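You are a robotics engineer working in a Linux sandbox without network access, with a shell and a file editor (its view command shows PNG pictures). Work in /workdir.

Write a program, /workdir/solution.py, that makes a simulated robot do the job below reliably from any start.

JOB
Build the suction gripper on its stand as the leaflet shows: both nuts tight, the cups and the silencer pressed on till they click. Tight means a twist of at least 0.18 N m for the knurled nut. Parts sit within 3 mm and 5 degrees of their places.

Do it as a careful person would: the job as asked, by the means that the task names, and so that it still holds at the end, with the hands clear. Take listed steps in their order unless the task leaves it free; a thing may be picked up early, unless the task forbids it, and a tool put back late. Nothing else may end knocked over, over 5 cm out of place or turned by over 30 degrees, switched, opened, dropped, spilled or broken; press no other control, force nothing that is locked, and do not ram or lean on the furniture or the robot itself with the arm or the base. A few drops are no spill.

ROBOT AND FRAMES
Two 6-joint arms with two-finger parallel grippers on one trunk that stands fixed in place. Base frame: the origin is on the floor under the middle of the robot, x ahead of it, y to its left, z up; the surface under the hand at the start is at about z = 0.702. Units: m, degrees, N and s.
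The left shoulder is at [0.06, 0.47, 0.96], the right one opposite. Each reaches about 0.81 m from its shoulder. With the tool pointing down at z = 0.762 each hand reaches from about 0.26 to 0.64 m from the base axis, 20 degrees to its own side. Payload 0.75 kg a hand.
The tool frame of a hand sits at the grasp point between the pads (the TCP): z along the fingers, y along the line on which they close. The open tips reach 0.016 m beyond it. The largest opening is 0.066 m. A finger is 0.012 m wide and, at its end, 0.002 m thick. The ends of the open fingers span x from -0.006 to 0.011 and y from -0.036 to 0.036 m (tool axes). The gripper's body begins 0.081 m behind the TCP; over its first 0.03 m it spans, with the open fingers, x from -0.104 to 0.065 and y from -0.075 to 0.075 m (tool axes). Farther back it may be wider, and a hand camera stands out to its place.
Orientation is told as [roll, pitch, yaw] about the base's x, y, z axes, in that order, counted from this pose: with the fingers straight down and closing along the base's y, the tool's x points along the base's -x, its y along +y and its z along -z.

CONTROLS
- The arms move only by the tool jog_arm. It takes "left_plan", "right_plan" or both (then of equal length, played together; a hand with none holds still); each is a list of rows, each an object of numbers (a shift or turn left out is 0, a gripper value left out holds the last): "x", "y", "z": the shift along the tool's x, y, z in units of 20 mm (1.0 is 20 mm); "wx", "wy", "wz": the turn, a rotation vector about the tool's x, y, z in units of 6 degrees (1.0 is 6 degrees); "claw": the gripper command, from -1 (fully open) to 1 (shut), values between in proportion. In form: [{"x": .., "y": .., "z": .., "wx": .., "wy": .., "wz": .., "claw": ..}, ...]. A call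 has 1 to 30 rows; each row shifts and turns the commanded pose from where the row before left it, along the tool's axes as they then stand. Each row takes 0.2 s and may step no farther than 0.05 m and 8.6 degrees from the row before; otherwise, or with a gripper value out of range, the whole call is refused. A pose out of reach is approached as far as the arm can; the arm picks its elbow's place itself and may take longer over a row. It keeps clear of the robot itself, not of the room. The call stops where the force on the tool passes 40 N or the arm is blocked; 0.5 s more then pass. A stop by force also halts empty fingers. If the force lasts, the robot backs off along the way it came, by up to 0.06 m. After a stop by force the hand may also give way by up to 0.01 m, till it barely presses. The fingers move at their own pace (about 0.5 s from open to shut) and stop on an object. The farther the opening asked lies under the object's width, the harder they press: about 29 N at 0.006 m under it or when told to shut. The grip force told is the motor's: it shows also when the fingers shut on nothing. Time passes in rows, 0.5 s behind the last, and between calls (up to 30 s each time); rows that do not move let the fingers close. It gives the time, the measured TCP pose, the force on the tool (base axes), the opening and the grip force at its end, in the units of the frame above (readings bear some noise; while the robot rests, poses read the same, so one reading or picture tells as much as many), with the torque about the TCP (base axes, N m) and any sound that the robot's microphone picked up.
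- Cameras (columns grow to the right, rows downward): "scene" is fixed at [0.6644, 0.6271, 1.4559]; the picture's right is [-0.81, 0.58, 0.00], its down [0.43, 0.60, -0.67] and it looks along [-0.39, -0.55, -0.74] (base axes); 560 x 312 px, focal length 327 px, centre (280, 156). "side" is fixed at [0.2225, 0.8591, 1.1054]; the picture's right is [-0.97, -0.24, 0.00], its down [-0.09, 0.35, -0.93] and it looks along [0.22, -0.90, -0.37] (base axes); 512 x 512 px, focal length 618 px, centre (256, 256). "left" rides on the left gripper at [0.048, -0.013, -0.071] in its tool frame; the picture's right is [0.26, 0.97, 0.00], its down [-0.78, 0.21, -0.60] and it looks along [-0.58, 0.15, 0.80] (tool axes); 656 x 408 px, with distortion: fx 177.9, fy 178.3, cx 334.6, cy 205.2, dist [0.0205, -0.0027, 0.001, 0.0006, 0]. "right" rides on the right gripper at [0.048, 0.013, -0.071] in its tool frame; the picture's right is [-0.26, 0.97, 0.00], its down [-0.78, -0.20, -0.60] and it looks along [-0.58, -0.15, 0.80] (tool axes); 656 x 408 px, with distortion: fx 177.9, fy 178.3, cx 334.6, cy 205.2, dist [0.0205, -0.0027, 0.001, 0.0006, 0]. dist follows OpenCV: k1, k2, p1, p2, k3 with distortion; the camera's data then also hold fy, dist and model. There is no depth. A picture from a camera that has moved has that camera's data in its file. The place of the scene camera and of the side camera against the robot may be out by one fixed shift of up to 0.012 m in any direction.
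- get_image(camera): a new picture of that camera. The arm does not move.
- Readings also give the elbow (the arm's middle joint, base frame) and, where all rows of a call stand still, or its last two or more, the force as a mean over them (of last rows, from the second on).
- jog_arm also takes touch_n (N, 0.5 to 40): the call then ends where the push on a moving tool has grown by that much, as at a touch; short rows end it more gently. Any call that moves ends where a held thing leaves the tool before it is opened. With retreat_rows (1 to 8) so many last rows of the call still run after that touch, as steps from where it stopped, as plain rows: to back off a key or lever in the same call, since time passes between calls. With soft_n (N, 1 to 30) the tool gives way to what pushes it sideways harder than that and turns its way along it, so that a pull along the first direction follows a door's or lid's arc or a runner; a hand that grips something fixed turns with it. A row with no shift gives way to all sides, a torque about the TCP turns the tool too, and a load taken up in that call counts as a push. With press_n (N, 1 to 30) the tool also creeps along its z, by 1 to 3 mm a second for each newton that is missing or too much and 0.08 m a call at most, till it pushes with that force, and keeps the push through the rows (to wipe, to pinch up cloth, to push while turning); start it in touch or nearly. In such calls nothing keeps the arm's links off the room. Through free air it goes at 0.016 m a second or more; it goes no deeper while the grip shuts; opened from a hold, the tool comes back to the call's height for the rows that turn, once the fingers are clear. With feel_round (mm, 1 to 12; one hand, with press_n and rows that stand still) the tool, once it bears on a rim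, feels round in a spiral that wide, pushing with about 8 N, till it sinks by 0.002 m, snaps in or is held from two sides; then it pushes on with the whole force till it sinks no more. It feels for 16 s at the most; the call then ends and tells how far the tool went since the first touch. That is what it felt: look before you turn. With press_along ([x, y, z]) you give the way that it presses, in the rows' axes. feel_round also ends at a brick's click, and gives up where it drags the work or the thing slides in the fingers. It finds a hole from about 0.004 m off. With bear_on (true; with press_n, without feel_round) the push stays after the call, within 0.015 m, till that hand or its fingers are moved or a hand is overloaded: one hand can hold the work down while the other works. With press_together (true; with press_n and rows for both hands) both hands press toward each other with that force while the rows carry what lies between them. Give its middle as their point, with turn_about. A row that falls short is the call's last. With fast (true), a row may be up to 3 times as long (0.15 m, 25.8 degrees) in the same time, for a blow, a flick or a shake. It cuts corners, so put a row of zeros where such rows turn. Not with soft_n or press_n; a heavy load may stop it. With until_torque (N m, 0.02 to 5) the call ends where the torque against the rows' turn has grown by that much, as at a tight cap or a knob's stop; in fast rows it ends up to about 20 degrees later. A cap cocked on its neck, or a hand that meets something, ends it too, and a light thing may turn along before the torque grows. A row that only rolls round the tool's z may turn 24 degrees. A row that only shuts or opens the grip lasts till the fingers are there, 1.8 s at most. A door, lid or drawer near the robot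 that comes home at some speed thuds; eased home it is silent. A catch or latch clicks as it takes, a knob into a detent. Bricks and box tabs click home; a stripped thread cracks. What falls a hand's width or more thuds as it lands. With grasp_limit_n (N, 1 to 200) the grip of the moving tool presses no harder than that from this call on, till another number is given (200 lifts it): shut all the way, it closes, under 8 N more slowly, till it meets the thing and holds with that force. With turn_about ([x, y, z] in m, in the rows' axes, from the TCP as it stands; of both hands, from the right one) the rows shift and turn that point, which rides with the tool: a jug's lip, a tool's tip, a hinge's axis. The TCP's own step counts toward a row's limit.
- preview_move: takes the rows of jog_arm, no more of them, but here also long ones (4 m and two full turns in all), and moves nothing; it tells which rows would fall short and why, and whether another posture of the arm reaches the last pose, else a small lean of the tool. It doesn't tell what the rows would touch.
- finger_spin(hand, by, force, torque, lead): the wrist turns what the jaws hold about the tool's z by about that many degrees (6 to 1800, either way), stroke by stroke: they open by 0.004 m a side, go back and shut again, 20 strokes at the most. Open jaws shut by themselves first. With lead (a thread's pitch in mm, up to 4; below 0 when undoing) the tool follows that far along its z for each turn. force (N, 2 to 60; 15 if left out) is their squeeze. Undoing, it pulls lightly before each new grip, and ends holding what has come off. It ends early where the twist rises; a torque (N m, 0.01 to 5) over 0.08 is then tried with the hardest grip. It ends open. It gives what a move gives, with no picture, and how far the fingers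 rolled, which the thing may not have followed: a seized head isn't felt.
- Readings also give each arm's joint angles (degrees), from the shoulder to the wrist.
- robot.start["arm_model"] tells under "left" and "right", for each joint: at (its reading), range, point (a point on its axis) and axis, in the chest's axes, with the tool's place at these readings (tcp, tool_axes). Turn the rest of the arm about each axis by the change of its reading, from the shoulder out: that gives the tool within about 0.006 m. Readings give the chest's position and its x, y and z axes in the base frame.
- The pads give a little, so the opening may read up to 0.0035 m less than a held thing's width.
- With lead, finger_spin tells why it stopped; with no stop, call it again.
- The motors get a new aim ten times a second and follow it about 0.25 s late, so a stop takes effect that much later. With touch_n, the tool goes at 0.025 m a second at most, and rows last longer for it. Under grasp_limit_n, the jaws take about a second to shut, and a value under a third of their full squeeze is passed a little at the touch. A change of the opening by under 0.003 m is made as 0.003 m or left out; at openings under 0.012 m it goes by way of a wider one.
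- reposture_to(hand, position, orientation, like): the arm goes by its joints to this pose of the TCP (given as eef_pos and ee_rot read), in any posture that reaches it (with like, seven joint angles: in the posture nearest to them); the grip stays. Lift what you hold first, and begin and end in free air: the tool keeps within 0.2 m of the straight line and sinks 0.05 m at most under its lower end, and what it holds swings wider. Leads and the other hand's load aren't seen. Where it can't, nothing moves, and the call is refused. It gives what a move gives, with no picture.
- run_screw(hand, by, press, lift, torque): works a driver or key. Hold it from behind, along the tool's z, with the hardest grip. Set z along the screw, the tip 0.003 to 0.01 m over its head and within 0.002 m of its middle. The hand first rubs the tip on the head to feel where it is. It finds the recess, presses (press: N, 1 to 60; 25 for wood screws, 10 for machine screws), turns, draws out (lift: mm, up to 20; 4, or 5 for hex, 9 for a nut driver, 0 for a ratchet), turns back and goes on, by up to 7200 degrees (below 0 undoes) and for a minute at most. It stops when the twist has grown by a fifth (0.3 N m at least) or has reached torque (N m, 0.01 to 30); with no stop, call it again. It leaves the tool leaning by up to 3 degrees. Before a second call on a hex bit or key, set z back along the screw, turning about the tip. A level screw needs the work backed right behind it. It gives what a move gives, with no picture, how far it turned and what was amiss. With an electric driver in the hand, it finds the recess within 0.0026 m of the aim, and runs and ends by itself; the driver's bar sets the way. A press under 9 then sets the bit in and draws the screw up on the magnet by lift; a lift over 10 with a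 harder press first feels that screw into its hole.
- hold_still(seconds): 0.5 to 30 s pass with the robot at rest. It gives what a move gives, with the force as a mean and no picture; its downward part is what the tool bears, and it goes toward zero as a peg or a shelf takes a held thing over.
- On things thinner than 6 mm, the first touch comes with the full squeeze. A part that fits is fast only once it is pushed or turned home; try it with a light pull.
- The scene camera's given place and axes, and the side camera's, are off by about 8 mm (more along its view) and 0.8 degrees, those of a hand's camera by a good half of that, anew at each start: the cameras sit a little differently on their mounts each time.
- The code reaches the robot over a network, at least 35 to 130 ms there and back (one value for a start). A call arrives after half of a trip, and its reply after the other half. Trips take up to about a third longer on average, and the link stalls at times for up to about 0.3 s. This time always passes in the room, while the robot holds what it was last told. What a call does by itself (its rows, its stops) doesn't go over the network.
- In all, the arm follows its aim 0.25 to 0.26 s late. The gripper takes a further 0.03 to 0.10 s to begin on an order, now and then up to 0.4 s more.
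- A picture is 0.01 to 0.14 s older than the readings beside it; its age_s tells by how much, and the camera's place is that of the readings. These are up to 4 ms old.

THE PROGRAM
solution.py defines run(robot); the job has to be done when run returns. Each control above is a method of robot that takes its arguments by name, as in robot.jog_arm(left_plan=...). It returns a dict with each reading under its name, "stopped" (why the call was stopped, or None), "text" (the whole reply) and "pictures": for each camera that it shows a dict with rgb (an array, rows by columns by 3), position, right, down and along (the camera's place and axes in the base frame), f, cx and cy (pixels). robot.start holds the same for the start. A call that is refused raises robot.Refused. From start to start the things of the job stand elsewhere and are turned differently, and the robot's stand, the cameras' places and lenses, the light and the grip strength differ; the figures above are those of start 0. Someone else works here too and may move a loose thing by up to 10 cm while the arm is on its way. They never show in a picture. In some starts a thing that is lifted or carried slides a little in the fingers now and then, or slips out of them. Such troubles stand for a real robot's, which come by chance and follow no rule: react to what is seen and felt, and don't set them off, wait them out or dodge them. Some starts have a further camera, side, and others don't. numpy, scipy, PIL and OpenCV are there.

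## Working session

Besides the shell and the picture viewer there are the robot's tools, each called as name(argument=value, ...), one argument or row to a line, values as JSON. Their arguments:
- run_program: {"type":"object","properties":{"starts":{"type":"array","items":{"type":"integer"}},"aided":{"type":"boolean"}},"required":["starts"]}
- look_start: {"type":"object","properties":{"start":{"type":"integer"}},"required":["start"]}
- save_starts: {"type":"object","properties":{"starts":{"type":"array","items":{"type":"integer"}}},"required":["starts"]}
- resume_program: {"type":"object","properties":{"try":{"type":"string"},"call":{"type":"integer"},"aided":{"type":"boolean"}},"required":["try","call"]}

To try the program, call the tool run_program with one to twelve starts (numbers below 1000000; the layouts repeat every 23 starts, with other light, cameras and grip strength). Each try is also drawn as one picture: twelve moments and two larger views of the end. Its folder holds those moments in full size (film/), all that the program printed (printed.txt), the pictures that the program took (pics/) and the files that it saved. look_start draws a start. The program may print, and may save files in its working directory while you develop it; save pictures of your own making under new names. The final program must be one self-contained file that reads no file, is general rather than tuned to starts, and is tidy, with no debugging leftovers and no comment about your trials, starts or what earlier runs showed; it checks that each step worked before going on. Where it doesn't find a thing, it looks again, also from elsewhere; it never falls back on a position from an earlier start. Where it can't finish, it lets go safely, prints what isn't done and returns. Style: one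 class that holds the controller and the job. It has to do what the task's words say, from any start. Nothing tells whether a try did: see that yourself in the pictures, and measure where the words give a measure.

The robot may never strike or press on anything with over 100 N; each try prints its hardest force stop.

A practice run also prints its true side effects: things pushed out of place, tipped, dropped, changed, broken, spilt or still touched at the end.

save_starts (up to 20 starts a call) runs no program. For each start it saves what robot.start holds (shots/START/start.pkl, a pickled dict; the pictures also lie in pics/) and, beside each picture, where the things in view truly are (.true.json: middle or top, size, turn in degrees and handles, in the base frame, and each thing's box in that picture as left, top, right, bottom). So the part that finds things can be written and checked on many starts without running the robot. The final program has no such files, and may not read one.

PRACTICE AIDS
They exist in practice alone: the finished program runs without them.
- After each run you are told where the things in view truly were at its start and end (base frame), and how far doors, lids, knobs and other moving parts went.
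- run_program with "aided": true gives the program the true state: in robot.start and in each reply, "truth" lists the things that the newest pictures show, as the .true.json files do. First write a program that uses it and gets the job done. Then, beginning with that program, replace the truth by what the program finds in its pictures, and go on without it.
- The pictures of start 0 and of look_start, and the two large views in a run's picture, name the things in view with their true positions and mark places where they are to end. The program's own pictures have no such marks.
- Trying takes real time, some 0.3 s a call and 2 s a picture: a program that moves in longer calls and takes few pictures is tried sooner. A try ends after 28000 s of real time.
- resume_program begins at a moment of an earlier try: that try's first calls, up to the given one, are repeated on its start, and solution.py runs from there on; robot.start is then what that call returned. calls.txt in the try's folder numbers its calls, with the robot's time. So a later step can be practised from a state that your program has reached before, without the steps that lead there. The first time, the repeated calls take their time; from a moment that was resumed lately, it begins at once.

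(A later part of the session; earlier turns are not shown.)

run_program(
  starts=[0,1,2,4,5,6,7,8,9,11,13,22],
  aided=true,
)

```text
start 0: the program ran to its end; ended at 1858 s after 1235 calls; force stops 0; side effects: none; picture: runs/021_start0/film.png
truly, at the start (base frame, m): gripper manifold middle [0.422, 0.272, 0.729], turned 0.0 degrees; keeper plate middle [0.431, -0.184, 0.72], turned -3.0 degrees; suction stem middle [0.375, 0.414, 0.745], turned -98.0 degrees; suction stem middle [0.369, 0.366, 0.745], turned -98.0 degrees; suction stem middle [0.425, 0.407, 0.745], turned -98.0 degrees; suction stem middle [0.419, 0.359, 0.745], turned -98.0 degrees; suction stem middle [0.474, 0.4, 0.745], turned -98.0 degrees; suction stem middle [0.468, 0.353, 0.745], turned -98.0 degrees; spacer middle [0.524, 0.394, 0.733], turned -98.0 degrees; spacer middle [0.518, 0.346, 0.733], turned -98.0 degrees; green suction cup middle [0.303, -0.35, 0.713], turned -127.0 degrees; green suction cup middle [0.433, -0.274, 0.729], turned -164.0 degrees; red suction cup middle [0.491, -0.262, 0.734], turned -105.0 degrees; red suction cup middle [0.344, -0.287, 0.734], turned -50.0 degrees; orange suction cup middle [0.27, -0.086, 0.712], turned 142.0 degrees; orange suction cup middle [0.489, -0.094, 0.716], turned -98.0 degrees
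truly, at the end (base frame, m): gripper manifold middle [0.455, 0.05, 0.759], turned -90.0 degrees; keeper plate middle [0.455, 0.07, 0.772], turned 90.0 degrees; suction stem middle [0.438, 0.12, 0.773], turned 173.0 degrees; suction stem middle [0.438, 0.02, 0.773], turned 147.0 degrees; suction stem middle [0.472, 0.07, 0.773], turned -177.0 degrees; suction stem middle [0.472, 0.12, 0.773], turned 171.0 degrees; suction stem middle [0.472, 0.02, 0.773], turned -51.0 degrees; suction stem middle [0.438, 0.07, 0.773], turned 178.0 degrees; spacer middle [0.456, 0.16, 0.761], turned 129.0 degrees; spacer middle [0.455, -0.02, 0.761], turned 65.0 degrees; green suction cup middle [0.438, 0.12, 0.816], turned 12.0 degrees; green suction cup middle [0.472, 0.12, 0.816], turned -123.0 degrees; red suction cup middle [0.472, 0.07, 0.816], turned -29.0 degrees; red suction cup middle [0.438, 0.07, 0.816], turned 24.0 degrees; orange suction cup middle [0.438, 0.02, 0.816], turned -158.0 degrees; orange suction cup middle [0.472, 0.02, 0.816], turned -115.0 degrees
failed [11]
calls 1235 real 3443 cpu 119

start 1: the program ran to its end; ended at 856 s after 483 calls; force stops 0; side effects: none; picture: runs/021_start1/film.png
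truly, at the start (base frame, m): gripper manifold middle [0.435, 0.234, 0.729], turned 3.0 degrees; keeper plate middle [0.49, -0.172, 0.72], turned 0.0 degrees; suction stem middle [0.357, 0.415, 0.745], turned -93.0 degrees; suction stem middle [0.354, 0.367, 0.745], turned -93.0 degrees; suction stem middle [0.407, 0.412, 0.745], turned -93.0 degrees; suction stem middle [0.404, 0.364, 0.745], turned -93.0 degrees; suction stem middle [0.456, 0.41, 0.745], turned -93.0 degrees; suction stem middle [0.454, 0.362, 0.745], turned -93.0 degrees; spacer middle [0.506, 0.408, 0.733], turned -93.0 degrees; spacer middle [0.504, 0.36, 0.733], turned -93.0 degrees; green suction cup middle [0.482, -0.025, 0.723], turned -170.0 degrees; green suction cup middle [0.409, -0.213, 0.713], turned 65.0 degrees; red suction cup middle [0.355, -0.356, 0.716], turned 45.0 degrees; red suction cup middle [0.55, -0.003, 0.728], turned 13.0 degrees; orange suction cup middle [0.313, -0.098, 0.712], turned -143.0 degrees; orange suction cup middle [0.497, -0.135, 0.712], turned 80.0 degrees
truly, at the end (base frame, m): gripper manifold middle [0.435, 0.234, 0.729], turned 3.0 degrees; keeper plate middle [0.378, 0.025, 0.737], turned 90.0 degrees; suction stem middle [0.357, 0.415, 0.745], turned -93.0 degrees; suction stem middle [0.354, 0.367, 0.745], turned -93.0 degrees; suction stem middle [0.407, 0.412, 0.745], turned -93.0 degrees; suction stem middle [0.404, 0.364, 0.745], turned -93.0 degrees; suction stem middle [0.456, 0.41, 0.745], turned -93.0 degrees; suction stem middle [0.454, 0.362, 0.745], turned -93.0 degrees; spacer middle [0.506, 0.408, 0.733], turned -93.0 degrees; spacer middle [0.504, 0.36, 0.733], turned -93.0 degrees; green suction cup middle [0.385, -0.036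, 0.713], turned 179.0 degrees; green suction cup middle [0.383, -0.095, 0.715], turned -164.0 degrees; red suction cup middle [0.355, -0.356, 0.716], turned 45.0 degrees; red suction cup middle [0.379, 0.05, 0.719], turned 74.0 degrees; orange suction cup middle [0.313, -0.098, 0.712], turned -143.0 degrees; orange suction cup middle [0.498, -0.132, 0.712], turned 82.0 degrees
failed [0]
calls 483 real 1409 cpu 159

start 2: the program ran to its end; ended at 3157 s after 2032 calls; force stops 5, the hardest at 42 N; side effects: sg nut1 on the floor; picture: runs/021_start2/film.png
truly, at the start (base frame, m): gripper manifold middle [0.455, 0.176, 0.729], turned 0.0 degrees; keeper plate middle [0.49, -0.272, 0.72], turned 0.0 degrees; suction stem middle [0.365, 0.329, 0.745], turned -96.0 degrees; suction stem middle [0.36, 0.281, 0.745], turned -96.0 degrees; suction stem middle [0.415, 0.324, 0.745], turned -96.0 degrees; suction stem middle [0.41, 0.276, 0.745], turned -96.0 degrees; suction stem middle [0.465, 0.319, 0.745], turned -96.0 degrees; suction stem middle [0.46, 0.271, 0.745], turned -96.0 degrees; spacer middle [0.514, 0.314, 0.733], turned -96.0 degrees; spacer middle [0.509, 0.266, 0.733], turned -96.0 degrees; green suction cup middle [0.312, -0.161, 0.713], turned 165.0 degrees; green suction cup middle [0.478, -0.322, 0.718], turned 100.0 degrees; red suction cup middle [0.442, -0.206, 0.718], turned 75.0 degrees; red suction cup middle [0.327, -0.407, 0.718], turned -164.0 degrees; orange suction cup middle [0.526, -0.379, 0.728], turned 95.0 degrees; orange suction cup middle [0.476, -0.383, 0.728], turned 67.0 degrees
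truly, at the end (base frame, m): gripper manifold middle [0.505, -0.05, 0.759], turned -91.0 degrees; keeper plate middle [0.505, -0.03, 0.772], turned -90.0 degrees; suction stem middle [0.487, -0.08, 0.773], turned -16.0 degrees; suction stem middle [0.489, 0.02, 0.773], turned 135.0 degrees; suction stem middle [0.522, -0.081, 0.773], turned 11.0 degrees; suction stem middle [0.523, 0.019, 0.773], turned 164.0 degrees; suction stem middle [0.522, -0.031, 0.773], turned -13.0 degrees; suction stem middle [0.488, -0.03, 0.773], turned -45.0 degrees; spacer middle [0.504, -0.121, 0.761], turned 96.0 degrees; spacer middle [0.506, 0.059, 0.761], turned -54.0 degrees; green suction cup middle [0.523, 0.019, 0.816], turned -179.0 degrees; green suction cup middle [0.489, 0.02, 0.816], turned -167.0 degrees; red suction cup middle [0.426, -0.141, 0.716], turned 25.0 degrees; red suction cup middle [0.522, -0.031, 0.816], turned 136.0 degrees; orange suction cup middle [0.526, -0.379, 0.728], turned 95.0 degrees; orange suction cup middle [0.522, -0.081, 0.816], turned -119.0 degrees
 raise Overtime()
                                   ^^^^^^^^^^^^^^^^
<run_path>.Overtime

calls 2032 real 5708 cpu 271

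start 4: the program ran to its end; ended at 1880 s after 1200 calls; force stops 0; side effects: none; picture: runs/021_start4/film.png
truly, at the start (base frame, m): gripper manifold middle [0.422, 0.263, 0.729], turned -7.0 degrees; keeper plate middle [0.434, -0.192, 0.72], turned -3.0 degrees; suction stem middle [0.362, 0.427, 0.745], turned -95.0 degrees; suction stem middle [0.358, 0.379, 0.745], turned -95.0 degrees; suction stem middle [0.412, 0.423, 0.745], turned -95.0 degrees; suction stem middle [0.407, 0.375, 0.745], turned -95.0 degrees; suction stem middle [0.461, 0.418, 0.745], turned -95.0 degrees; suction stem middle [0.457, 0.371, 0.745], turned -95.0 degrees; spacer middle [0.511, 0.414, 0.733], turned -95.0 degrees; spacer middle [0.507, 0.366, 0.733], turned -95.0 degrees; green suction cup middle [0.527, -0.111, 0.713], turned -36.0 degrees; green suction cup middle [0.455, -0.308, 0.729], turned 73.0 degrees; red suction cup middle [0.37, -0.322, 0.734], turned 93.0 degrees; red suction cup middle [0.269, -0.248, 0.718], turned -34.0 degrees; orange suction cup middle [0.256, -0.144, 0.712], turned -134.0 degrees; orange suction cup middle [0.419, 0.012, 0.722], turned -178.0 degrees
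truly, at the end (base frame, m): gripper manifold middle [0.455, 0.05, 0.759], turned -90.0 degrees; keeper plate middle [0.455, 0.07, 0.772], turned 90.0 degrees; suction stem middle [0.438, 0.07, 0.773], turned 1.0 degrees; suction stem middle [0.438, 0.021, 0.773], turned 13.0 degrees; suction stem middle [0.472, 0.12, 0.773], turned 2.0 degrees; suction stem middle [0.472, 0.07, 0.773], turned 108.0 degrees; suction stem middle [0.438, 0.12, 0.773], turned 174.0 degrees; suction stem middle [0.472, 0.02, 0.773], turned 133.0 degrees; spacer middle [0.455, -0.02, 0.761], turned -9.0 degrees; spacer middle [0.455, 0.16, 0.761], turned 156.0 degrees; green suction cup middle [0.438, 0.12, 0.816], turned 62.0 degrees; green suction cup middle [0.472, 0.12, 0.816], turned 21.0 degrees; red suction cup middle [0.472, 0.07, 0.816], turned 64.0 degrees; red suction cup middle [0.438, 0.07, 0.816], turned -165.0 degrees; orange suction cup middle [0.472, 0.02, 0.816], turned -159.0 degrees; orange suction cup middle [0.438, 0.021, 0.816], turned 154.0 degrees
failed []
calls 1200 real 3516 cpu 104

start 5: the program ran to its end; ended at 1279 s after 861 calls; force stops 0; side effects: none; picture: runs/021_start5/film.png
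truly, at the start (base frame, m): gripper manifold middle [0.536, 0.433, 0.729], turned 1.0 degrees; keeper plate middle [0.483, -0.303, 0.72], turned -1.0 degrees; suction stem middle [0.489, 0.258, 0.745], turned -87.0 degrees; suction stem middle [0.492, 0.21, 0.745], turned -87.0 degrees; suction stem middle [0.539, 0.261, 0.745], turned -87.0 degrees; suction stem middle [0.542, 0.213, 0.745], turned -87.0 degrees; suction stem middle [0.589, 0.264, 0.745], turned -87.0 degrees; suction stem middle [0.592, 0.216, 0.745], turned -87.0 degrees; spacer middle [0.639, 0.267, 0.733], turned -87.0 degrees; spacer middle [0.642, 0.219, 0.733], turned -87.0 degrees; green suction cup middle [0.384, -0.161, 0.713], turned -66.0 degrees; green suction cup middle [0.391, -0.132, 0.713], turned 48.0 degrees; red suction cup middle [0.383, -0.414, 0.718], turned -82.0 degrees; red suction cup middle [0.493, -0.152, 0.718], turned -24.0 degrees; orange suction cup middle [0.487, -0.098, 0.712], turned -102.0 degrees; orange suction cup middle [0.583, -0.103, 0.722], turned -48.0 degrees
truly, at the end (base frame, m): gripper manifold middle [0.555, -0.05, 0.759], turned -91.0 degrees; keeper plate middle [0.647, -0.033, 0.706], turned 93.0 degrees; suction stem middle [0.573, 0.02, 0.773], turned -43.0 degrees; suction stem middle [0.572, -0.031, 0.773], turned -43.0 degrees; suction stem middle [0.537, -0.08, 0.773], turned 29.0 degrees; suction stem middle [0.571, -0.081, 0.773], turned -135.0 degrees; suction stem middle [0.538, 0.02, 0.773], turned -149.0 degrees; suction stem middle [0.538, -0.03, 0.773], turned -59.0 degrees; spacer middle [0.554, -0.12, 0.761], turned -64.0 degrees; spacer middle [0.556, 0.06, 0.761], turned -112.0 degrees; green suction cup middle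 [0.384, -0.161, 0.713], turned -66.0 degrees; green suction cup middle [0.391, -0.132, 0.713], turned 48.0 degrees; red suction cup middle [0.383, -0.414, 0.718], turned -82.0 degrees; red suction cup middle [0.493, -0.152, 0.718], turned -24.0 degrees; orange suction cup middle [0.489, -0.096, 0.712], turned 24.0 degrees; orange suction cup middle [0.424, -0.218, 0.712], turned -107.0 degrees
failed [9]
calls 861 real 2027 cpu 153

start 6: the program ran to its end; ended at 2295 s after 1634 calls; force stops 0; side effects: none; picture: runs/021_start6/film.png
truly, at the start (base frame, m): gripper manifold middle [0.503, 0.189, 0.729], turned 7.0 degrees; keeper plate middle [0.571, -0.26, 0.72], turned 6.0 degrees; suction stem middle [0.426, 0.378, 0.745], turned -100.0 degrees; suction stem middle [0.417, 0.331, 0.745], turned -100.0 degrees; suction stem middle [0.475, 0.369, 0.745], turned -100.0 degrees; suction stem middle [0.466, 0.321, 0.745], turned -100.0 degrees; suction stem middle [0.524, 0.36, 0.745], turned -100.0 degrees; suction stem middle [0.516, 0.312, 0.745], turned -100.0 degrees; spacer middle [0.574, 0.35, 0.733], turned -100.0 degrees; spacer middle [0.565, 0.303, 0.733], turned -100.0 degrees; green suction cup middle [0.408, -0.171, 0.713], turned -121.0 degrees; green suction cup middle [0.47, -0.128, 0.713], turned -130.0 degrees; red suction cup middle [0.492, -0.063, 0.718], turned -164.0 degrees; red suction cup middle [0.563, -0.061, 0.728], turned 107.0 degrees; orange suction cup middle [0.646, -0.401, 0.728], turned -78.0 degrees; orange suction cup middle [0.362, -0.308, 0.712], turned 148.0 degrees
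truly, at the end (base frame, m): gripper manifold middle [0.555, 0.0, 0.759], turned -90.0 degrees; keeper plate middle [0.555, 0.02, 0.772], turned 90.0 degrees; suction stem middle [0.572, 0.02, 0.773], turned 166.0 degrees; suction stem middle [0.572, 0.069, 0.773], turned 164.0 degrees; suction stem middle [0.572, -0.03, 0.773], turned -47.0 degrees; suction stem middle [0.538, 0.07, 0.773], turned 162.0 degrees; suction stem middle [0.538, 0.02, 0.773], turned -45.0 degrees; suction stem middle [0.538, -0.03, 0.773], turned -60.0 degrees; spacer middle [0.555, -0.07, 0.761], turned -169.0 degrees; spacer middle [0.555, 0.11, 0.761], turned -86.0 degrees; green suction cup middle [0.572, 0.069, 0.816], turned -23.0 degrees; green suction cup middle [0.538, 0.07, 0.816], turned 151.0 degrees; red suction cup middle [0.538, 0.02, 0.816], turned -135.0 degrees; red suction cup middle [0.572, 0.02, 0.816], turned 123.0 degrees; orange suction cup middle [0.538, -0.03, 0.816], turned -155.0 degrees; orange suction cup middle [0.572, -0.03, 0.816], turned 179.0 degrees
failed []
calls 1634 real 4512 cpu 120

start 7: the program ran to its end; ended at 301 s after 168 calls; force stops 1, the hardest at 40 N; side effects: none; picture: runs/021_start7/film.png
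truly, at the start (base frame, m): gripper manifold middle [0.496, 0.157, 0.729], turned 8.0 degrees; keeper plate middle [0.532, -0.285, 0.72], turned -3.0 degrees; suction stem middle [0.422, 0.31, 0.745], turned -89.0 degrees; suction stem middle [0.423, 0.262, 0.745], turned -89.0 degrees; suction stem middle [0.472, 0.311, 0.745], turned -89.0 degrees; suction stem middle [0.473, 0.263, 0.745], turned -89.0 degrees; suction stem middle [0.522, 0.312, 0.745], turned -89.0 degrees; suction stem middle [0.523, 0.264, 0.745], turned -89.0 degrees; spacer middle [0.572, 0.313, 0.733], turned -89.0 degrees; spacer middle [0.573, 0.265, 0.733], turned -89.0 degrees; green suction cup middle [0.418, -0.217, 0.713], turned -140.0 degrees; green suction cup middle [0.596, -0.409, 0.729], turned 102.0 degrees; red suction cup middle [0.363, -0.402, 0.718], turned 39.0 degrees; red suction cup middle [0.582, -0.199, 0.718], turned 158.0 degrees; orange suction cup middle [0.437, -0.185, 0.712], turned -98.0 degrees; orange suction cup middle [0.587, -0.078, 0.722], turned 142.0 degrees
truly, at the end (base frame, m): gripper manifold middle [0.467, -0.043, 0.737], turned -79.0 degrees; keeper plate middle [0.532, -0.285, 0.72], turned -3.0 degrees; suction stem middle [0.422, 0.31, 0.745], turned -89.0 degrees; suction stem middle [0.423, 0.262, 0.745], turned -89.0 degrees; suction stem middle [0.472, 0.311, 0.745], turned -89.0 degrees; suction stem middle [0.473, 0.263, 0.745], turned -89.0 degrees; suction stem middle [0.522, 0.312, 0.745], turned -89.0 degrees; suction stem middle [0.523, 0.264, 0.745], turned -89.0 degrees; spacer middle [0.572, 0.313, 0.733], turned -89.0 degrees; spacer middle [0.573, 0.265, 0.733], turned -89.0 degrees; green suction cup middle [0.418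, -0.217, 0.713], turned -140.0 degrees; green suction cup middle [0.596, -0.409, 0.729], turned 102.0 degrees; red suction cup middle [0.363, -0.402, 0.718], turned 39.0 degrees; red suction cup middle [0.582, -0.199, 0.718], turned 158.0 degrees; orange suction cup middle [0.437, -0.185, 0.712], turned -98.0 degrees; orange suction cup middle [0.423, -0.36, 0.712], turned -117.0 degrees
failed [0]
calls 168 real 760 cpu 85

start 8: the program ran to its end; ended at 2757 s after 1695 calls; force stops 0; side effects: none; picture: runs/021_start8/film.png
truly, at the start (base frame, m): gripper manifold middle [0.405, 0.146, 0.729], turned 57.0 degrees; keeper plate middle [0.49, -0.225, 0.72], turned -6.0 degrees; suction stem middle [0.423, 0.372, 0.745], turned -77.0 degrees; suction stem middle [0.434, 0.325, 0.745], turned -77.0 degrees; suction stem middle [0.472, 0.383, 0.745], turned -77.0 degrees; suction stem middle [0.483, 0.337, 0.745], turned -77.0 degrees; suction stem middle [0.521, 0.395, 0.745], turned -77.0 degrees; suction stem middle [0.532, 0.348, 0.745], turned -77.0 degrees; spacer middle [0.57, 0.406, 0.733], turned -77.0 degrees; spacer middle [0.58, 0.359, 0.733], turned -77.0 degrees; green suction cup middle [0.334, -0.177, 0.713], turned -91.0 degrees; green suction cup middle [0.539, -0.159, 0.713], turned -76.0 degrees; red suction cup middle [0.316, -0.331, 0.718], turned 171.0 degrees; red suction cup middle [0.431, -0.132, 0.718], turned -175.0 degrees; orange suction cup middle [0.393, -0.164, 0.712], turned -150.0 degrees; orange suction cup middle [0.329, -0.362, 0.712], turned 114.0 degrees
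truly, at the end (base frame, m): gripper manifold middle [0.505, 0.0, 0.759], turned -90.0 degrees; keeper plate middle [0.505, 0.021, 0.772], turned 90.0 degrees; suction stem middle [0.522, 0.07, 0.773], turned 161.0 degrees; suction stem middle [0.523, 0.021, 0.773], turned -165.0 degrees; suction stem middle [0.522, -0.03, 0.773], turned -33.0 degrees; suction stem middle [0.488, 0.071, 0.773], turned -165.0 degrees; suction stem middle [0.488, 0.02, 0.773], turned -17.0 degrees; suction stem middle [0.488, -0.03, 0.773], turned -77.0 degrees; spacer middle [0.505, -0.07, 0.761], turned -43.0 degrees; spacer middle [0.505, 0.111, 0.761], turned -116.0 degrees; green suction cup middle [0.488, 0.071, 0.816], turned 179.0 degrees; green suction cup middle [0.522, 0.07, 0.816], turned 93.0 degrees; red suction cup middle [0.488, 0.02, 0.816], turned 84.0 degrees; red suction cup middle [0.523, 0.021, 0.816], turned -122.0 degrees; orange suction cup middle [0.522, -0.03, 0.816], turned -105.0 degrees; orange suction cup middle [0.488, -0.03, 0.816], turned 159.0 degrees
failed [11]
calls 1695 real 4817 cpu 269

start 9: the program ran to its end; ended at 2065 s after 1234 calls; force stops 0; side effects: none; picture: runs/021_start9/film.png
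truly, at the start (base frame, m): gripper manifold middle [0.282, 0.158, 0.729], turned 96.0 degrees; keeper plate middle [0.386, -0.174, 0.72], turned 0.0 degrees; suction stem middle [0.267, 0.397, 0.745], turned -90.0 degrees; suction stem middle [0.266, 0.349, 0.745], turned -90.0 degrees; suction stem middle [0.317, 0.397, 0.745], turned -90.0 degrees; suction stem middle [0.316, 0.349, 0.745], turned -90.0 degrees; suction stem middle [0.367, 0.397, 0.745], turned -90.0 degrees; suction stem middle [0.366, 0.349, 0.745], turned -90.0 degrees; spacer middle [0.417, 0.397, 0.733], turned -90.0 degrees; spacer middle [0.416, 0.349, 0.733], turned -90.0 degrees; green suction cup middle [0.253, -0.255, 0.713], turned -89.0 degrees; green suction cup middle [0.335, -0.038, 0.713], turned 165.0 degrees; red suction cup middle [0.453, -0.108, 0.718], turned 16.0 degrees; red suction cup middle [0.364, -0.327, 0.734], turned -89.0 degrees; orange suction cup middle [0.391, -0.215, 0.712], turned -105.0 degrees; orange suction cup middle [0.414, -0.326, 0.734], turned -89.0 degrees
truly, at the end (base frame, m): gripper manifold middle [0.405, 0.05, 0.759], turned -90.0 degrees; keeper plate middle [0.404, 0.07, 0.772], turned -90.0 degrees; suction stem middle [0.389, 0.019, 0.773], turned 45.0 degrees; suction stem middle [0.388, 0.069, 0.773], turned 45.0 degrees; suction stem middle [0.387, 0.12, 0.773], turned -165.0 degrees; suction stem middle [0.422, 0.019, 0.773], turned 135.0 degrees; suction stem middle [0.421, 0.069, 0.773], turned 106.0 degrees; suction stem middle [0.422, 0.12, 0.773], turned 18.0 degrees; spacer middle [0.406, -0.02, 0.761], turned 82.0 degrees; spacer middle [0.404, 0.16, 0.761], turned 76.0 degrees; green suction cup middle [0.387, 0.12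, 0.816], turned -23.0 degrees; green suction cup middle [0.422, 0.12, 0.816], turned -56.0 degrees; red suction cup middle [0.388, 0.069, 0.816], turned -47.0 degrees; red suction cup middle [0.421, 0.069, 0.816], turned 17.0 degrees; orange suction cup middle [0.389, 0.019, 0.816], turned 91.0 degrees; orange suction cup middle [0.422, 0.019, 0.816], turned -167.0 degrees
failed []
calls 1234 real 3868 cpu 114

start 11: the program ran to its end; ended at 2261 s after 1438 calls; force stops 3, the hardest at 50 N; side effects: none; picture: runs/021_start11/film.png
truly, at the start (base frame, m): gripper manifold middle [0.413, 0.135, 0.729], turned -10.0 degrees; keeper plate middle [0.44, -0.322, 0.72], turned 0.0 degrees; suction stem middle [0.353, 0.298, 0.745], turned -89.0 degrees; suction stem middle [0.353, 0.25, 0.745], turned -89.0 degrees; suction stem middle [0.403, 0.298, 0.745], turned -89.0 degrees; suction stem middle [0.403, 0.25, 0.745], turned -89.0 degrees; suction stem middle [0.453, 0.299, 0.745], turned -89.0 degrees; suction stem middle [0.453, 0.251, 0.745], turned -89.0 degrees; spacer middle [0.503, 0.3, 0.733], turned -89.0 degrees; spacer middle [0.503, 0.252, 0.733], turned -89.0 degrees; green suction cup middle [0.352, -0.261, 0.713], turned 177.0 degrees; green suction cup middle [0.525, -0.464, 0.729], turned 178.0 degrees; red suction cup middle [0.31, -0.136, 0.718], turned 105.0 degrees; red suction cup middle [0.318, -0.412, 0.734], turned 65.0 degrees; orange suction cup middle [0.384, -0.276, 0.712], turned 6.0 degrees; orange suction cup middle [0.264, -0.283, 0.712], turned -129.0 degrees
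truly, at the end (base frame, m): gripper manifold middle [0.455, -0.1, 0.759], turned -90.0 degrees; keeper plate middle [0.456, -0.08, 0.772], turned -90.0 degrees; suction stem middle [0.438, -0.03, 0.773], turned -14.0 degrees; suction stem middle [0.438, -0.08, 0.773], turned 165.0 degrees; suction stem middle [0.472, -0.03, 0.773], turned -14.0 degrees; suction stem middle [0.438, -0.13, 0.773], turned -75.0 degrees; suction stem middle [0.472, -0.08, 0.773], turned -45.0 degrees; suction stem middle [0.472, -0.13, 0.773], turned 44.0 degrees; spacer middle [0.455, -0.17, 0.761], turned 173.0 degrees; green suction cup middle [0.438, -0.03, 0.816], turned 9.0 degrees; green suction cup middle [0.472, -0.03, 0.816], turned 89.0 degrees; red suction cup middle [0.472, -0.08, 0.816], turned -46.0 degrees; red suction cup middle [0.438, -0.08, 0.816], turned -161.0 degrees; orange suction cup middle [0.438, -0.13, 0.816], turned 163.0 degrees; orange suction cup middle [0.472, -0.13, 0.816], turned 175.0 degrees; knurled nut middle [0.455, 0.01, 0.783], turned 175.0 degrees
failed []
calls 1438 real 4190 cpu 122

start 13: the program ran to its end; ended at 2138 s after 1320 calls; force stops 0; side effects: none; picture: runs/021_start13/film.png
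truly, at the start (base frame, m): gripper manifold middle [0.322, 0.089, 0.729], turned 72.0 degrees; keeper plate middle [0.433, -0.263, 0.72], turned 6.0 degrees; suction stem middle [0.328, 0.353, 0.745], turned -95.0 degrees; suction stem middle [0.324, 0.305, 0.745], turned -95.0 degrees; suction stem middle [0.378, 0.348, 0.745], turned -95.0 degrees; suction stem middle [0.373, 0.3, 0.745], turned -95.0 degrees; suction stem middle [0.428, 0.343, 0.745], turned -95.0 degrees; suction stem middle [0.423, 0.295, 0.745], turned -95.0 degrees; spacer middle [0.477, 0.338, 0.733], turned -95.0 degrees; spacer middle [0.473, 0.291, 0.733], turned -95.0 degrees; green suction cup middle [0.329, -0.078, 0.713], turned 127.0 degrees; green suction cup middle [0.278, -0.202, 0.713], turned -173.0 degrees; red suction cup middle [0.256, -0.172, 0.718], turned -112.0 degrees; red suction cup middle [0.281, -0.317, 0.718], turned -40.0 degrees; orange suction cup middle [0.385, -0.118, 0.712], turned 98.0 degrees; orange suction cup middle [0.264, -0.428, 0.712], turned 134.0 degrees
truly, at the end (base frame, m): gripper manifold middle [0.455, -0.05, 0.759], turned -89.0 degrees; keeper plate middle [0.455, -0.029, 0.772], turned 90.0 degrees; suction stem middle [0.439, -0.08, 0.773], turned -45.0 degrees; suction stem middle [0.438, -0.03, 0.773], turned 147.0 degrees; suction stem middle [0.438, 0.02, 0.773], turned -5.0 degrees; suction stem middle [0.472, 0.02, 0.773], turned 145.0 degrees; suction stem middle [0.472, -0.03, 0.773], turned -43.0 degrees; suction stem middle [0.473, -0.08, 0.773], turned -18.0 degrees; spacer middle [0.454, 0.06, 0.761], turned -55.0 degrees; spacer middle [0.456, -0.12, 0.761], turned -97.0 degrees; green suction cup middle [0.438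, 0.02, 0.816], turned -175.0 degrees; green suction cup middle [0.472, 0.02, 0.816], turned -155.0 degrees; red suction cup middle [0.438, -0.03, 0.816], turned 91.0 degrees; red suction cup middle [0.472, -0.03, 0.816], turned 95.0 degrees; orange suction cup middle [0.439, -0.08, 0.816], turned -169.0 degrees; orange suction cup middle [0.473, -0.08, 0.816], turned 168.0 degrees
failed []
calls 1320 real 3999 cpu 116

start 22: the program ran to its end; ended at 2797 s after 1878 calls; force stops 0; side effects: none; picture: runs/021_start22/film.png
truly, at the start (base frame, m): gripper manifold middle [0.484, 0.031, 0.729], turned 31.0 degrees; keeper plate middle [0.558, -0.376, 0.72], turned 7.0 degrees; suction stem middle [0.423, 0.209, 0.745], turned -91.0 degrees; suction stem middle [0.423, 0.161, 0.745], turned -91.0 degrees; suction stem middle [0.473, 0.208, 0.745], turned -91.0 degrees; suction stem middle [0.473, 0.16, 0.745], turned -91.0 degrees; suction stem middle [0.523, 0.208, 0.745], turned -91.0 degrees; suction stem middle [0.523, 0.16, 0.745], turned -91.0 degrees; spacer middle [0.573, 0.207, 0.733], turned -91.0 degrees; spacer middle [0.573, 0.159, 0.733], turned -91.0 degrees; green suction cup middle [0.344, -0.436, 0.713], turned 150.0 degrees; green suction cup middle [0.512, -0.48, 0.729], turned 69.0 degrees; red suction cup middle [0.554, -0.224, 0.728], turned -158.0 degrees; red suction cup middle [0.45, -0.159, 0.718], turned -121.0 degrees; orange suction cup middle [0.527, -0.338, 0.712], turned 67.0 degrees; orange suction cup middle [0.385, -0.287, 0.712], turned -153.0 degrees
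truly, at the end (base frame, m): gripper manifold middle [0.555, -0.15, 0.759], turned -90.0 degrees; keeper plate middle [0.555, -0.13, 0.772], turned 90.0 degrees; suction stem middle [0.572, -0.081, 0.773], turned 104.0 degrees; suction stem middle [0.572, -0.13, 0.773], turned -45.0 degrees; suction stem middle [0.571, -0.18, 0.773], turned -105.0 degrees; suction stem middle [0.537, -0.13, 0.773], turned -105.0 degrees; suction stem middle [0.538, -0.08, 0.773], turned -45.0 degrees; suction stem middle [0.538, -0.18, 0.773], turned 165.0 degrees; spacer middle [0.555, -0.04, 0.761], turned -158.0 degrees; spacer middle [0.555, -0.22, 0.761], turned -119.0 degrees; green suction cup middle [0.538, -0.08, 0.816], turned 116.0 degrees; green suction cup middle [0.572, -0.081, 0.816], turned -163.0 degrees; red suction cup middle [0.537, -0.13, 0.816], turned 135.0 degrees; red suction cup middle [0.572, -0.13, 0.816], turned -60.0 degrees; orange suction cup middle [0.571, -0.18, 0.816], turned -121.0 degrees; orange suction cup middle [0.538, -0.18, 0.816], turned 169.0 degrees
failed []
calls 1878 real 5159 cpu 146
```

```bash
cd /workdir; ls; wc -l src/*; cat lg.sh; cat e14.py; cat devrun.py
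```

```text
base.py
calib.py
dev.py
devrun.py
e1.py
e10.py
e11.py
e12.py
e13.py
e14.py
e2.py
e3.py
e4.py
e5.py
e6.py
e7.py
e8.py
e9.py
ed.py
fake.py
fing.pkl
ident.py
lg.sh
loc.pkl
mk.sh
pics
pics.py
plan.py
rerun.py
runs
shots
show.py
solution.py
src
stands.pkl
start0
stock.py
t1.py
t10.py
t11.py
t12.py
t13.py
t14.py
t15.py
t16.py
t17.py
t18.py
t19.py
t2.py
t20.py
t21.py
t22.py
t23.py
t24.py
t25.py
t26.py
t3.py
t4.py
t5.py
t6.py
t7.py
t8.py
t9.py
up.py
v
vdev.py
why.py
win.py
x_common.py
    99 src/a_geom.py
   133 src/b_shapes.py
    82 src/c_models.py
   197 src/d_vision.py
   130 src/d_zfind.py
    76 src/e_arm.py
   133 src/e_zroom.py
   263 src/f_control.py
    46 src/g_move.py
   208 src/h_find.py
   106 src/i_plan.py
   103 src/j_handle.py
   234 src/k_mount.py
   109 src/l_job.py
     4 src/z_run.py
  1923 total
#!/bin/bash
# lg.sh RUN [from-pattern] : condensed log
sed -n "/${2:-== seat}/,\$p" /workdir/runs/$1/log.txt | sed 's/np.float64//g; s/  */ /g; s/\[ /[/g; s/ \]/]/g' | cut -c1-${W:-190}
LIMIT=5700; PROBE=True
def experiment(robot):
    b=GripperBuilder(robot); b.survey(); failed=[]
    for k,seat in enumerate(b.seats):
        b.deadline=b.reply['time_s']+{'nut':800,'manifold':600}.get(seat.kind,400)
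        if seat.kind in CUPS and not b.seats[1+k-12].done: continue
        try: steps(b,k,k+1)
        except Exception as e:
            if not isinstance(e,RuntimeError): print(traceback.format_exc())
            print('FAILED',k,e); failed.append(k)
            if seat.kind in PLATES: break
    b.withdraw(); print('ALL FAILED',failed); print('failed',failed,file=sys.__stdout__)


# ---- development harness
import pickle, time, os, sys, traceback
np.set_printoptions(suppress=True, linewidth=200, precision=2)
SC = np.array([1e3] * 3 + [1 / DEG] * 3)
LIMIT = 1500
class Overtime(BaseException): pass
class Tap:
    def __init__(s, robot):
        s._r = robot; s.start = robot.start; s.Refused = robot.Refused; s.n = 0; s.t0 = time.time(); s.tag = ''; s.truth = robot.start.get('truth')
        s.f = open('tap.pkl', 'wb'); pickle.dump(s.start, s.f)
    def __getattr__(s, name):
        def call(**kw):
            if time.time() - s.t0 > LIMIT: raise Overtime()
            r = getattr(s._r, name)(**kw); s.n += 1
            light = dict(r, pictures={c: {k: v for k, v in p.items() if k != 'rgb'} for c, p in r.get('pictures', {}).items()})
            pickle.dump(dict(name=name, kw=kw, r=light, tag=s.tag, n=s.n), s.f); s.f.flush()
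            if r.get('truth'): s.truth = r['truth']
            return r
        return call
def run(robot):
    tap = Tap(robot); t0 = time.time(); out = sys.stdout; sys.stdout = open('log.txt', 'w', buffering=1)
    try: experiment(tap)
    except BaseException: print(traceback.format_exc()); print(traceback.format_exc()[-90:], file=out)
    sys.stdout = out; print('calls', tap.n, 'real', round(time.time() - t0), 'cpu', round(time.process_time()))

def save(b, name):
    keep = b.robot; b.robot = None
    for t in b.things: t.shape = None
    reply = b.reply; b.reply = {k: v for k, v in reply.items() if k != 'pictures'}
    pickle.dump(vars(b), open(name, 'wb')); b.robot = keep
    for t in b.things: t.shape = SHAPES[t.kind]
def restore(robot, name):
    b = GripperBuilder.__new__(GripperBuilder); vars(b).update(pickle.load(open(name, 'rb'))); b.robot = robot
    for t in b.things: t.shape = SHAPES[t.kind]
    b.snapped = False; b.deadline = 1e9
    for t in b.things: vars(t).setdefault('unseen', 0)
    for seat in b.seats: vars(seat).setdefault('proud', 0.0); vars(seat).setdefault('done', seat.thing is not None)
    return b
def stamp(b, text): print('== %s  call %d  t %.0f  cpu %.0f' % (text, b.robot.n, b.reply['time_s'], time.process_time()))
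_snap = GripperBuilder.snap
def snap(b, arm, picture=None):
    v = _snap(b, arm, picture); v.n = b.robot.n; print('     #%d %s' % (v.n, arm.name), b.tool(arm)[:3, 3] * 1e3); return v
GripperBuilder.snap = snap
def steps(b, first=0, last=99):
    for k, seat in list(enumerate(b.seats))[first:last]:
        stamp(b, 'seat %d %s' % (k, seat.kind)); save(b, 'ck%d_%d.pkl' % (k, b.robot.n)); b.fill(seat)
    stamp(b, 'end'); save(b, 'ckend_%d.pkl' % b.robot.n)
_stock = GripperBuilder.take_stock
def take_stock(b, views, kinds):
    if hasattr(b.robot, 'n'):
        b._views = [Record(**{k: v for k, v in vars(view).items() if k not in ('rgb', 'blind', 'blinds')}) for view in views]
        save(b, 'stock_%d.pkl' % b.robot.n); del b._views
    _stock(b, views, kinds)
GripperBuilder.take_stock = take_stock
_look = GripperBuilder.look
def look(b, arm):
    v = _look(b, arm)
    if arm.held and b.robot.truth and arm.held.kind not in PLATES:
        m = b.middle(arm.held); t = min(b.robot.truth, key=lambda t: norm(np.array(t['centre']) - m))
        if norm(np.array(t['centre']) - m) < 0.012: print('      TRUE', t['name'], (np.array(t['centre']) - m) * 1e3, 'tilt', t['tilt'], 'est %.0f' % (np.arccos(min(1, b.where(arm.held)[2, 2])) / DEG))
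    return v
GripperBuilder.look = look

def true_nut(b, seat):
    p = b.seat_pose(seat)[:3, 3]
    return [(t['yaw'], t['foot_top_z'][0]) for t in b.robot.truth or [] if 'nut' in t['name'] and norm(np.array(t['centre']) - p) < 0.03]
PROBE = False
def probe(b, way, seat):
    if not (PROBE and seat.done): return
    print('  PROBE')
    for torque in (0.26, 0.32): b.stroke(way, seat, 30 * DEG, until_torque=torque)
    for _ in range(2): b.stroke(way, seat, 44 * DEG, fast=True)
    for torque in (0.26, 0.34): b.stroke(way, seat, 44 * DEG, fast=True, until_torque=torque)
    b.stroke(way, seat, 30 * DEG)
    arm = way.arm
    if way.grasp.cost == 0 and seat is b.seats[11]:
        b.orbit(arm, b.where(seat.thing), way.grasp.T, way.now, way.turns.mean())
        b.settle(arm, b.where(seat.thing) @ frame(spin(2, way.turns.mean())) @ way.grasp.T, 1.2 * MM, 0.006)
        r0 = b.reply
        for torque in (0.22, 0.35):
            b.read(b.robot.finger_spin(hand=arm.name, by=60, force=60, torque=torque, lead=1)); print('   SPIN', torque, true_nut(b, seat), b.sounds())
        r, q = b.reply, arm.q.copy(); b.read(b.robot.reposture_to(hand=arm.name, position=r[arm.name + '_eef_pos'], orientation=r[arm.name + '_ee_rot'], like=r[arm.name + '_joint angles']))
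        arm.command = q; b.grip(arm, arm.ajar)
```

```bash
cd /workdir; ls runs | tail -30
```

```text
012_start2
012_start32
012_start4
013_start9
014_start10
014_start7
014_start9
015_start10
015_start9
016_start10
016_start14
016_start3
017_start10
017_start14
017_start3
018_start3
019_start3
020_start3
021_start0
021_start1
021_start11
021_start13
021_start2
021_start22
021_start4
021_start5
021_start6
021_start7
021_start8
021_start9
```

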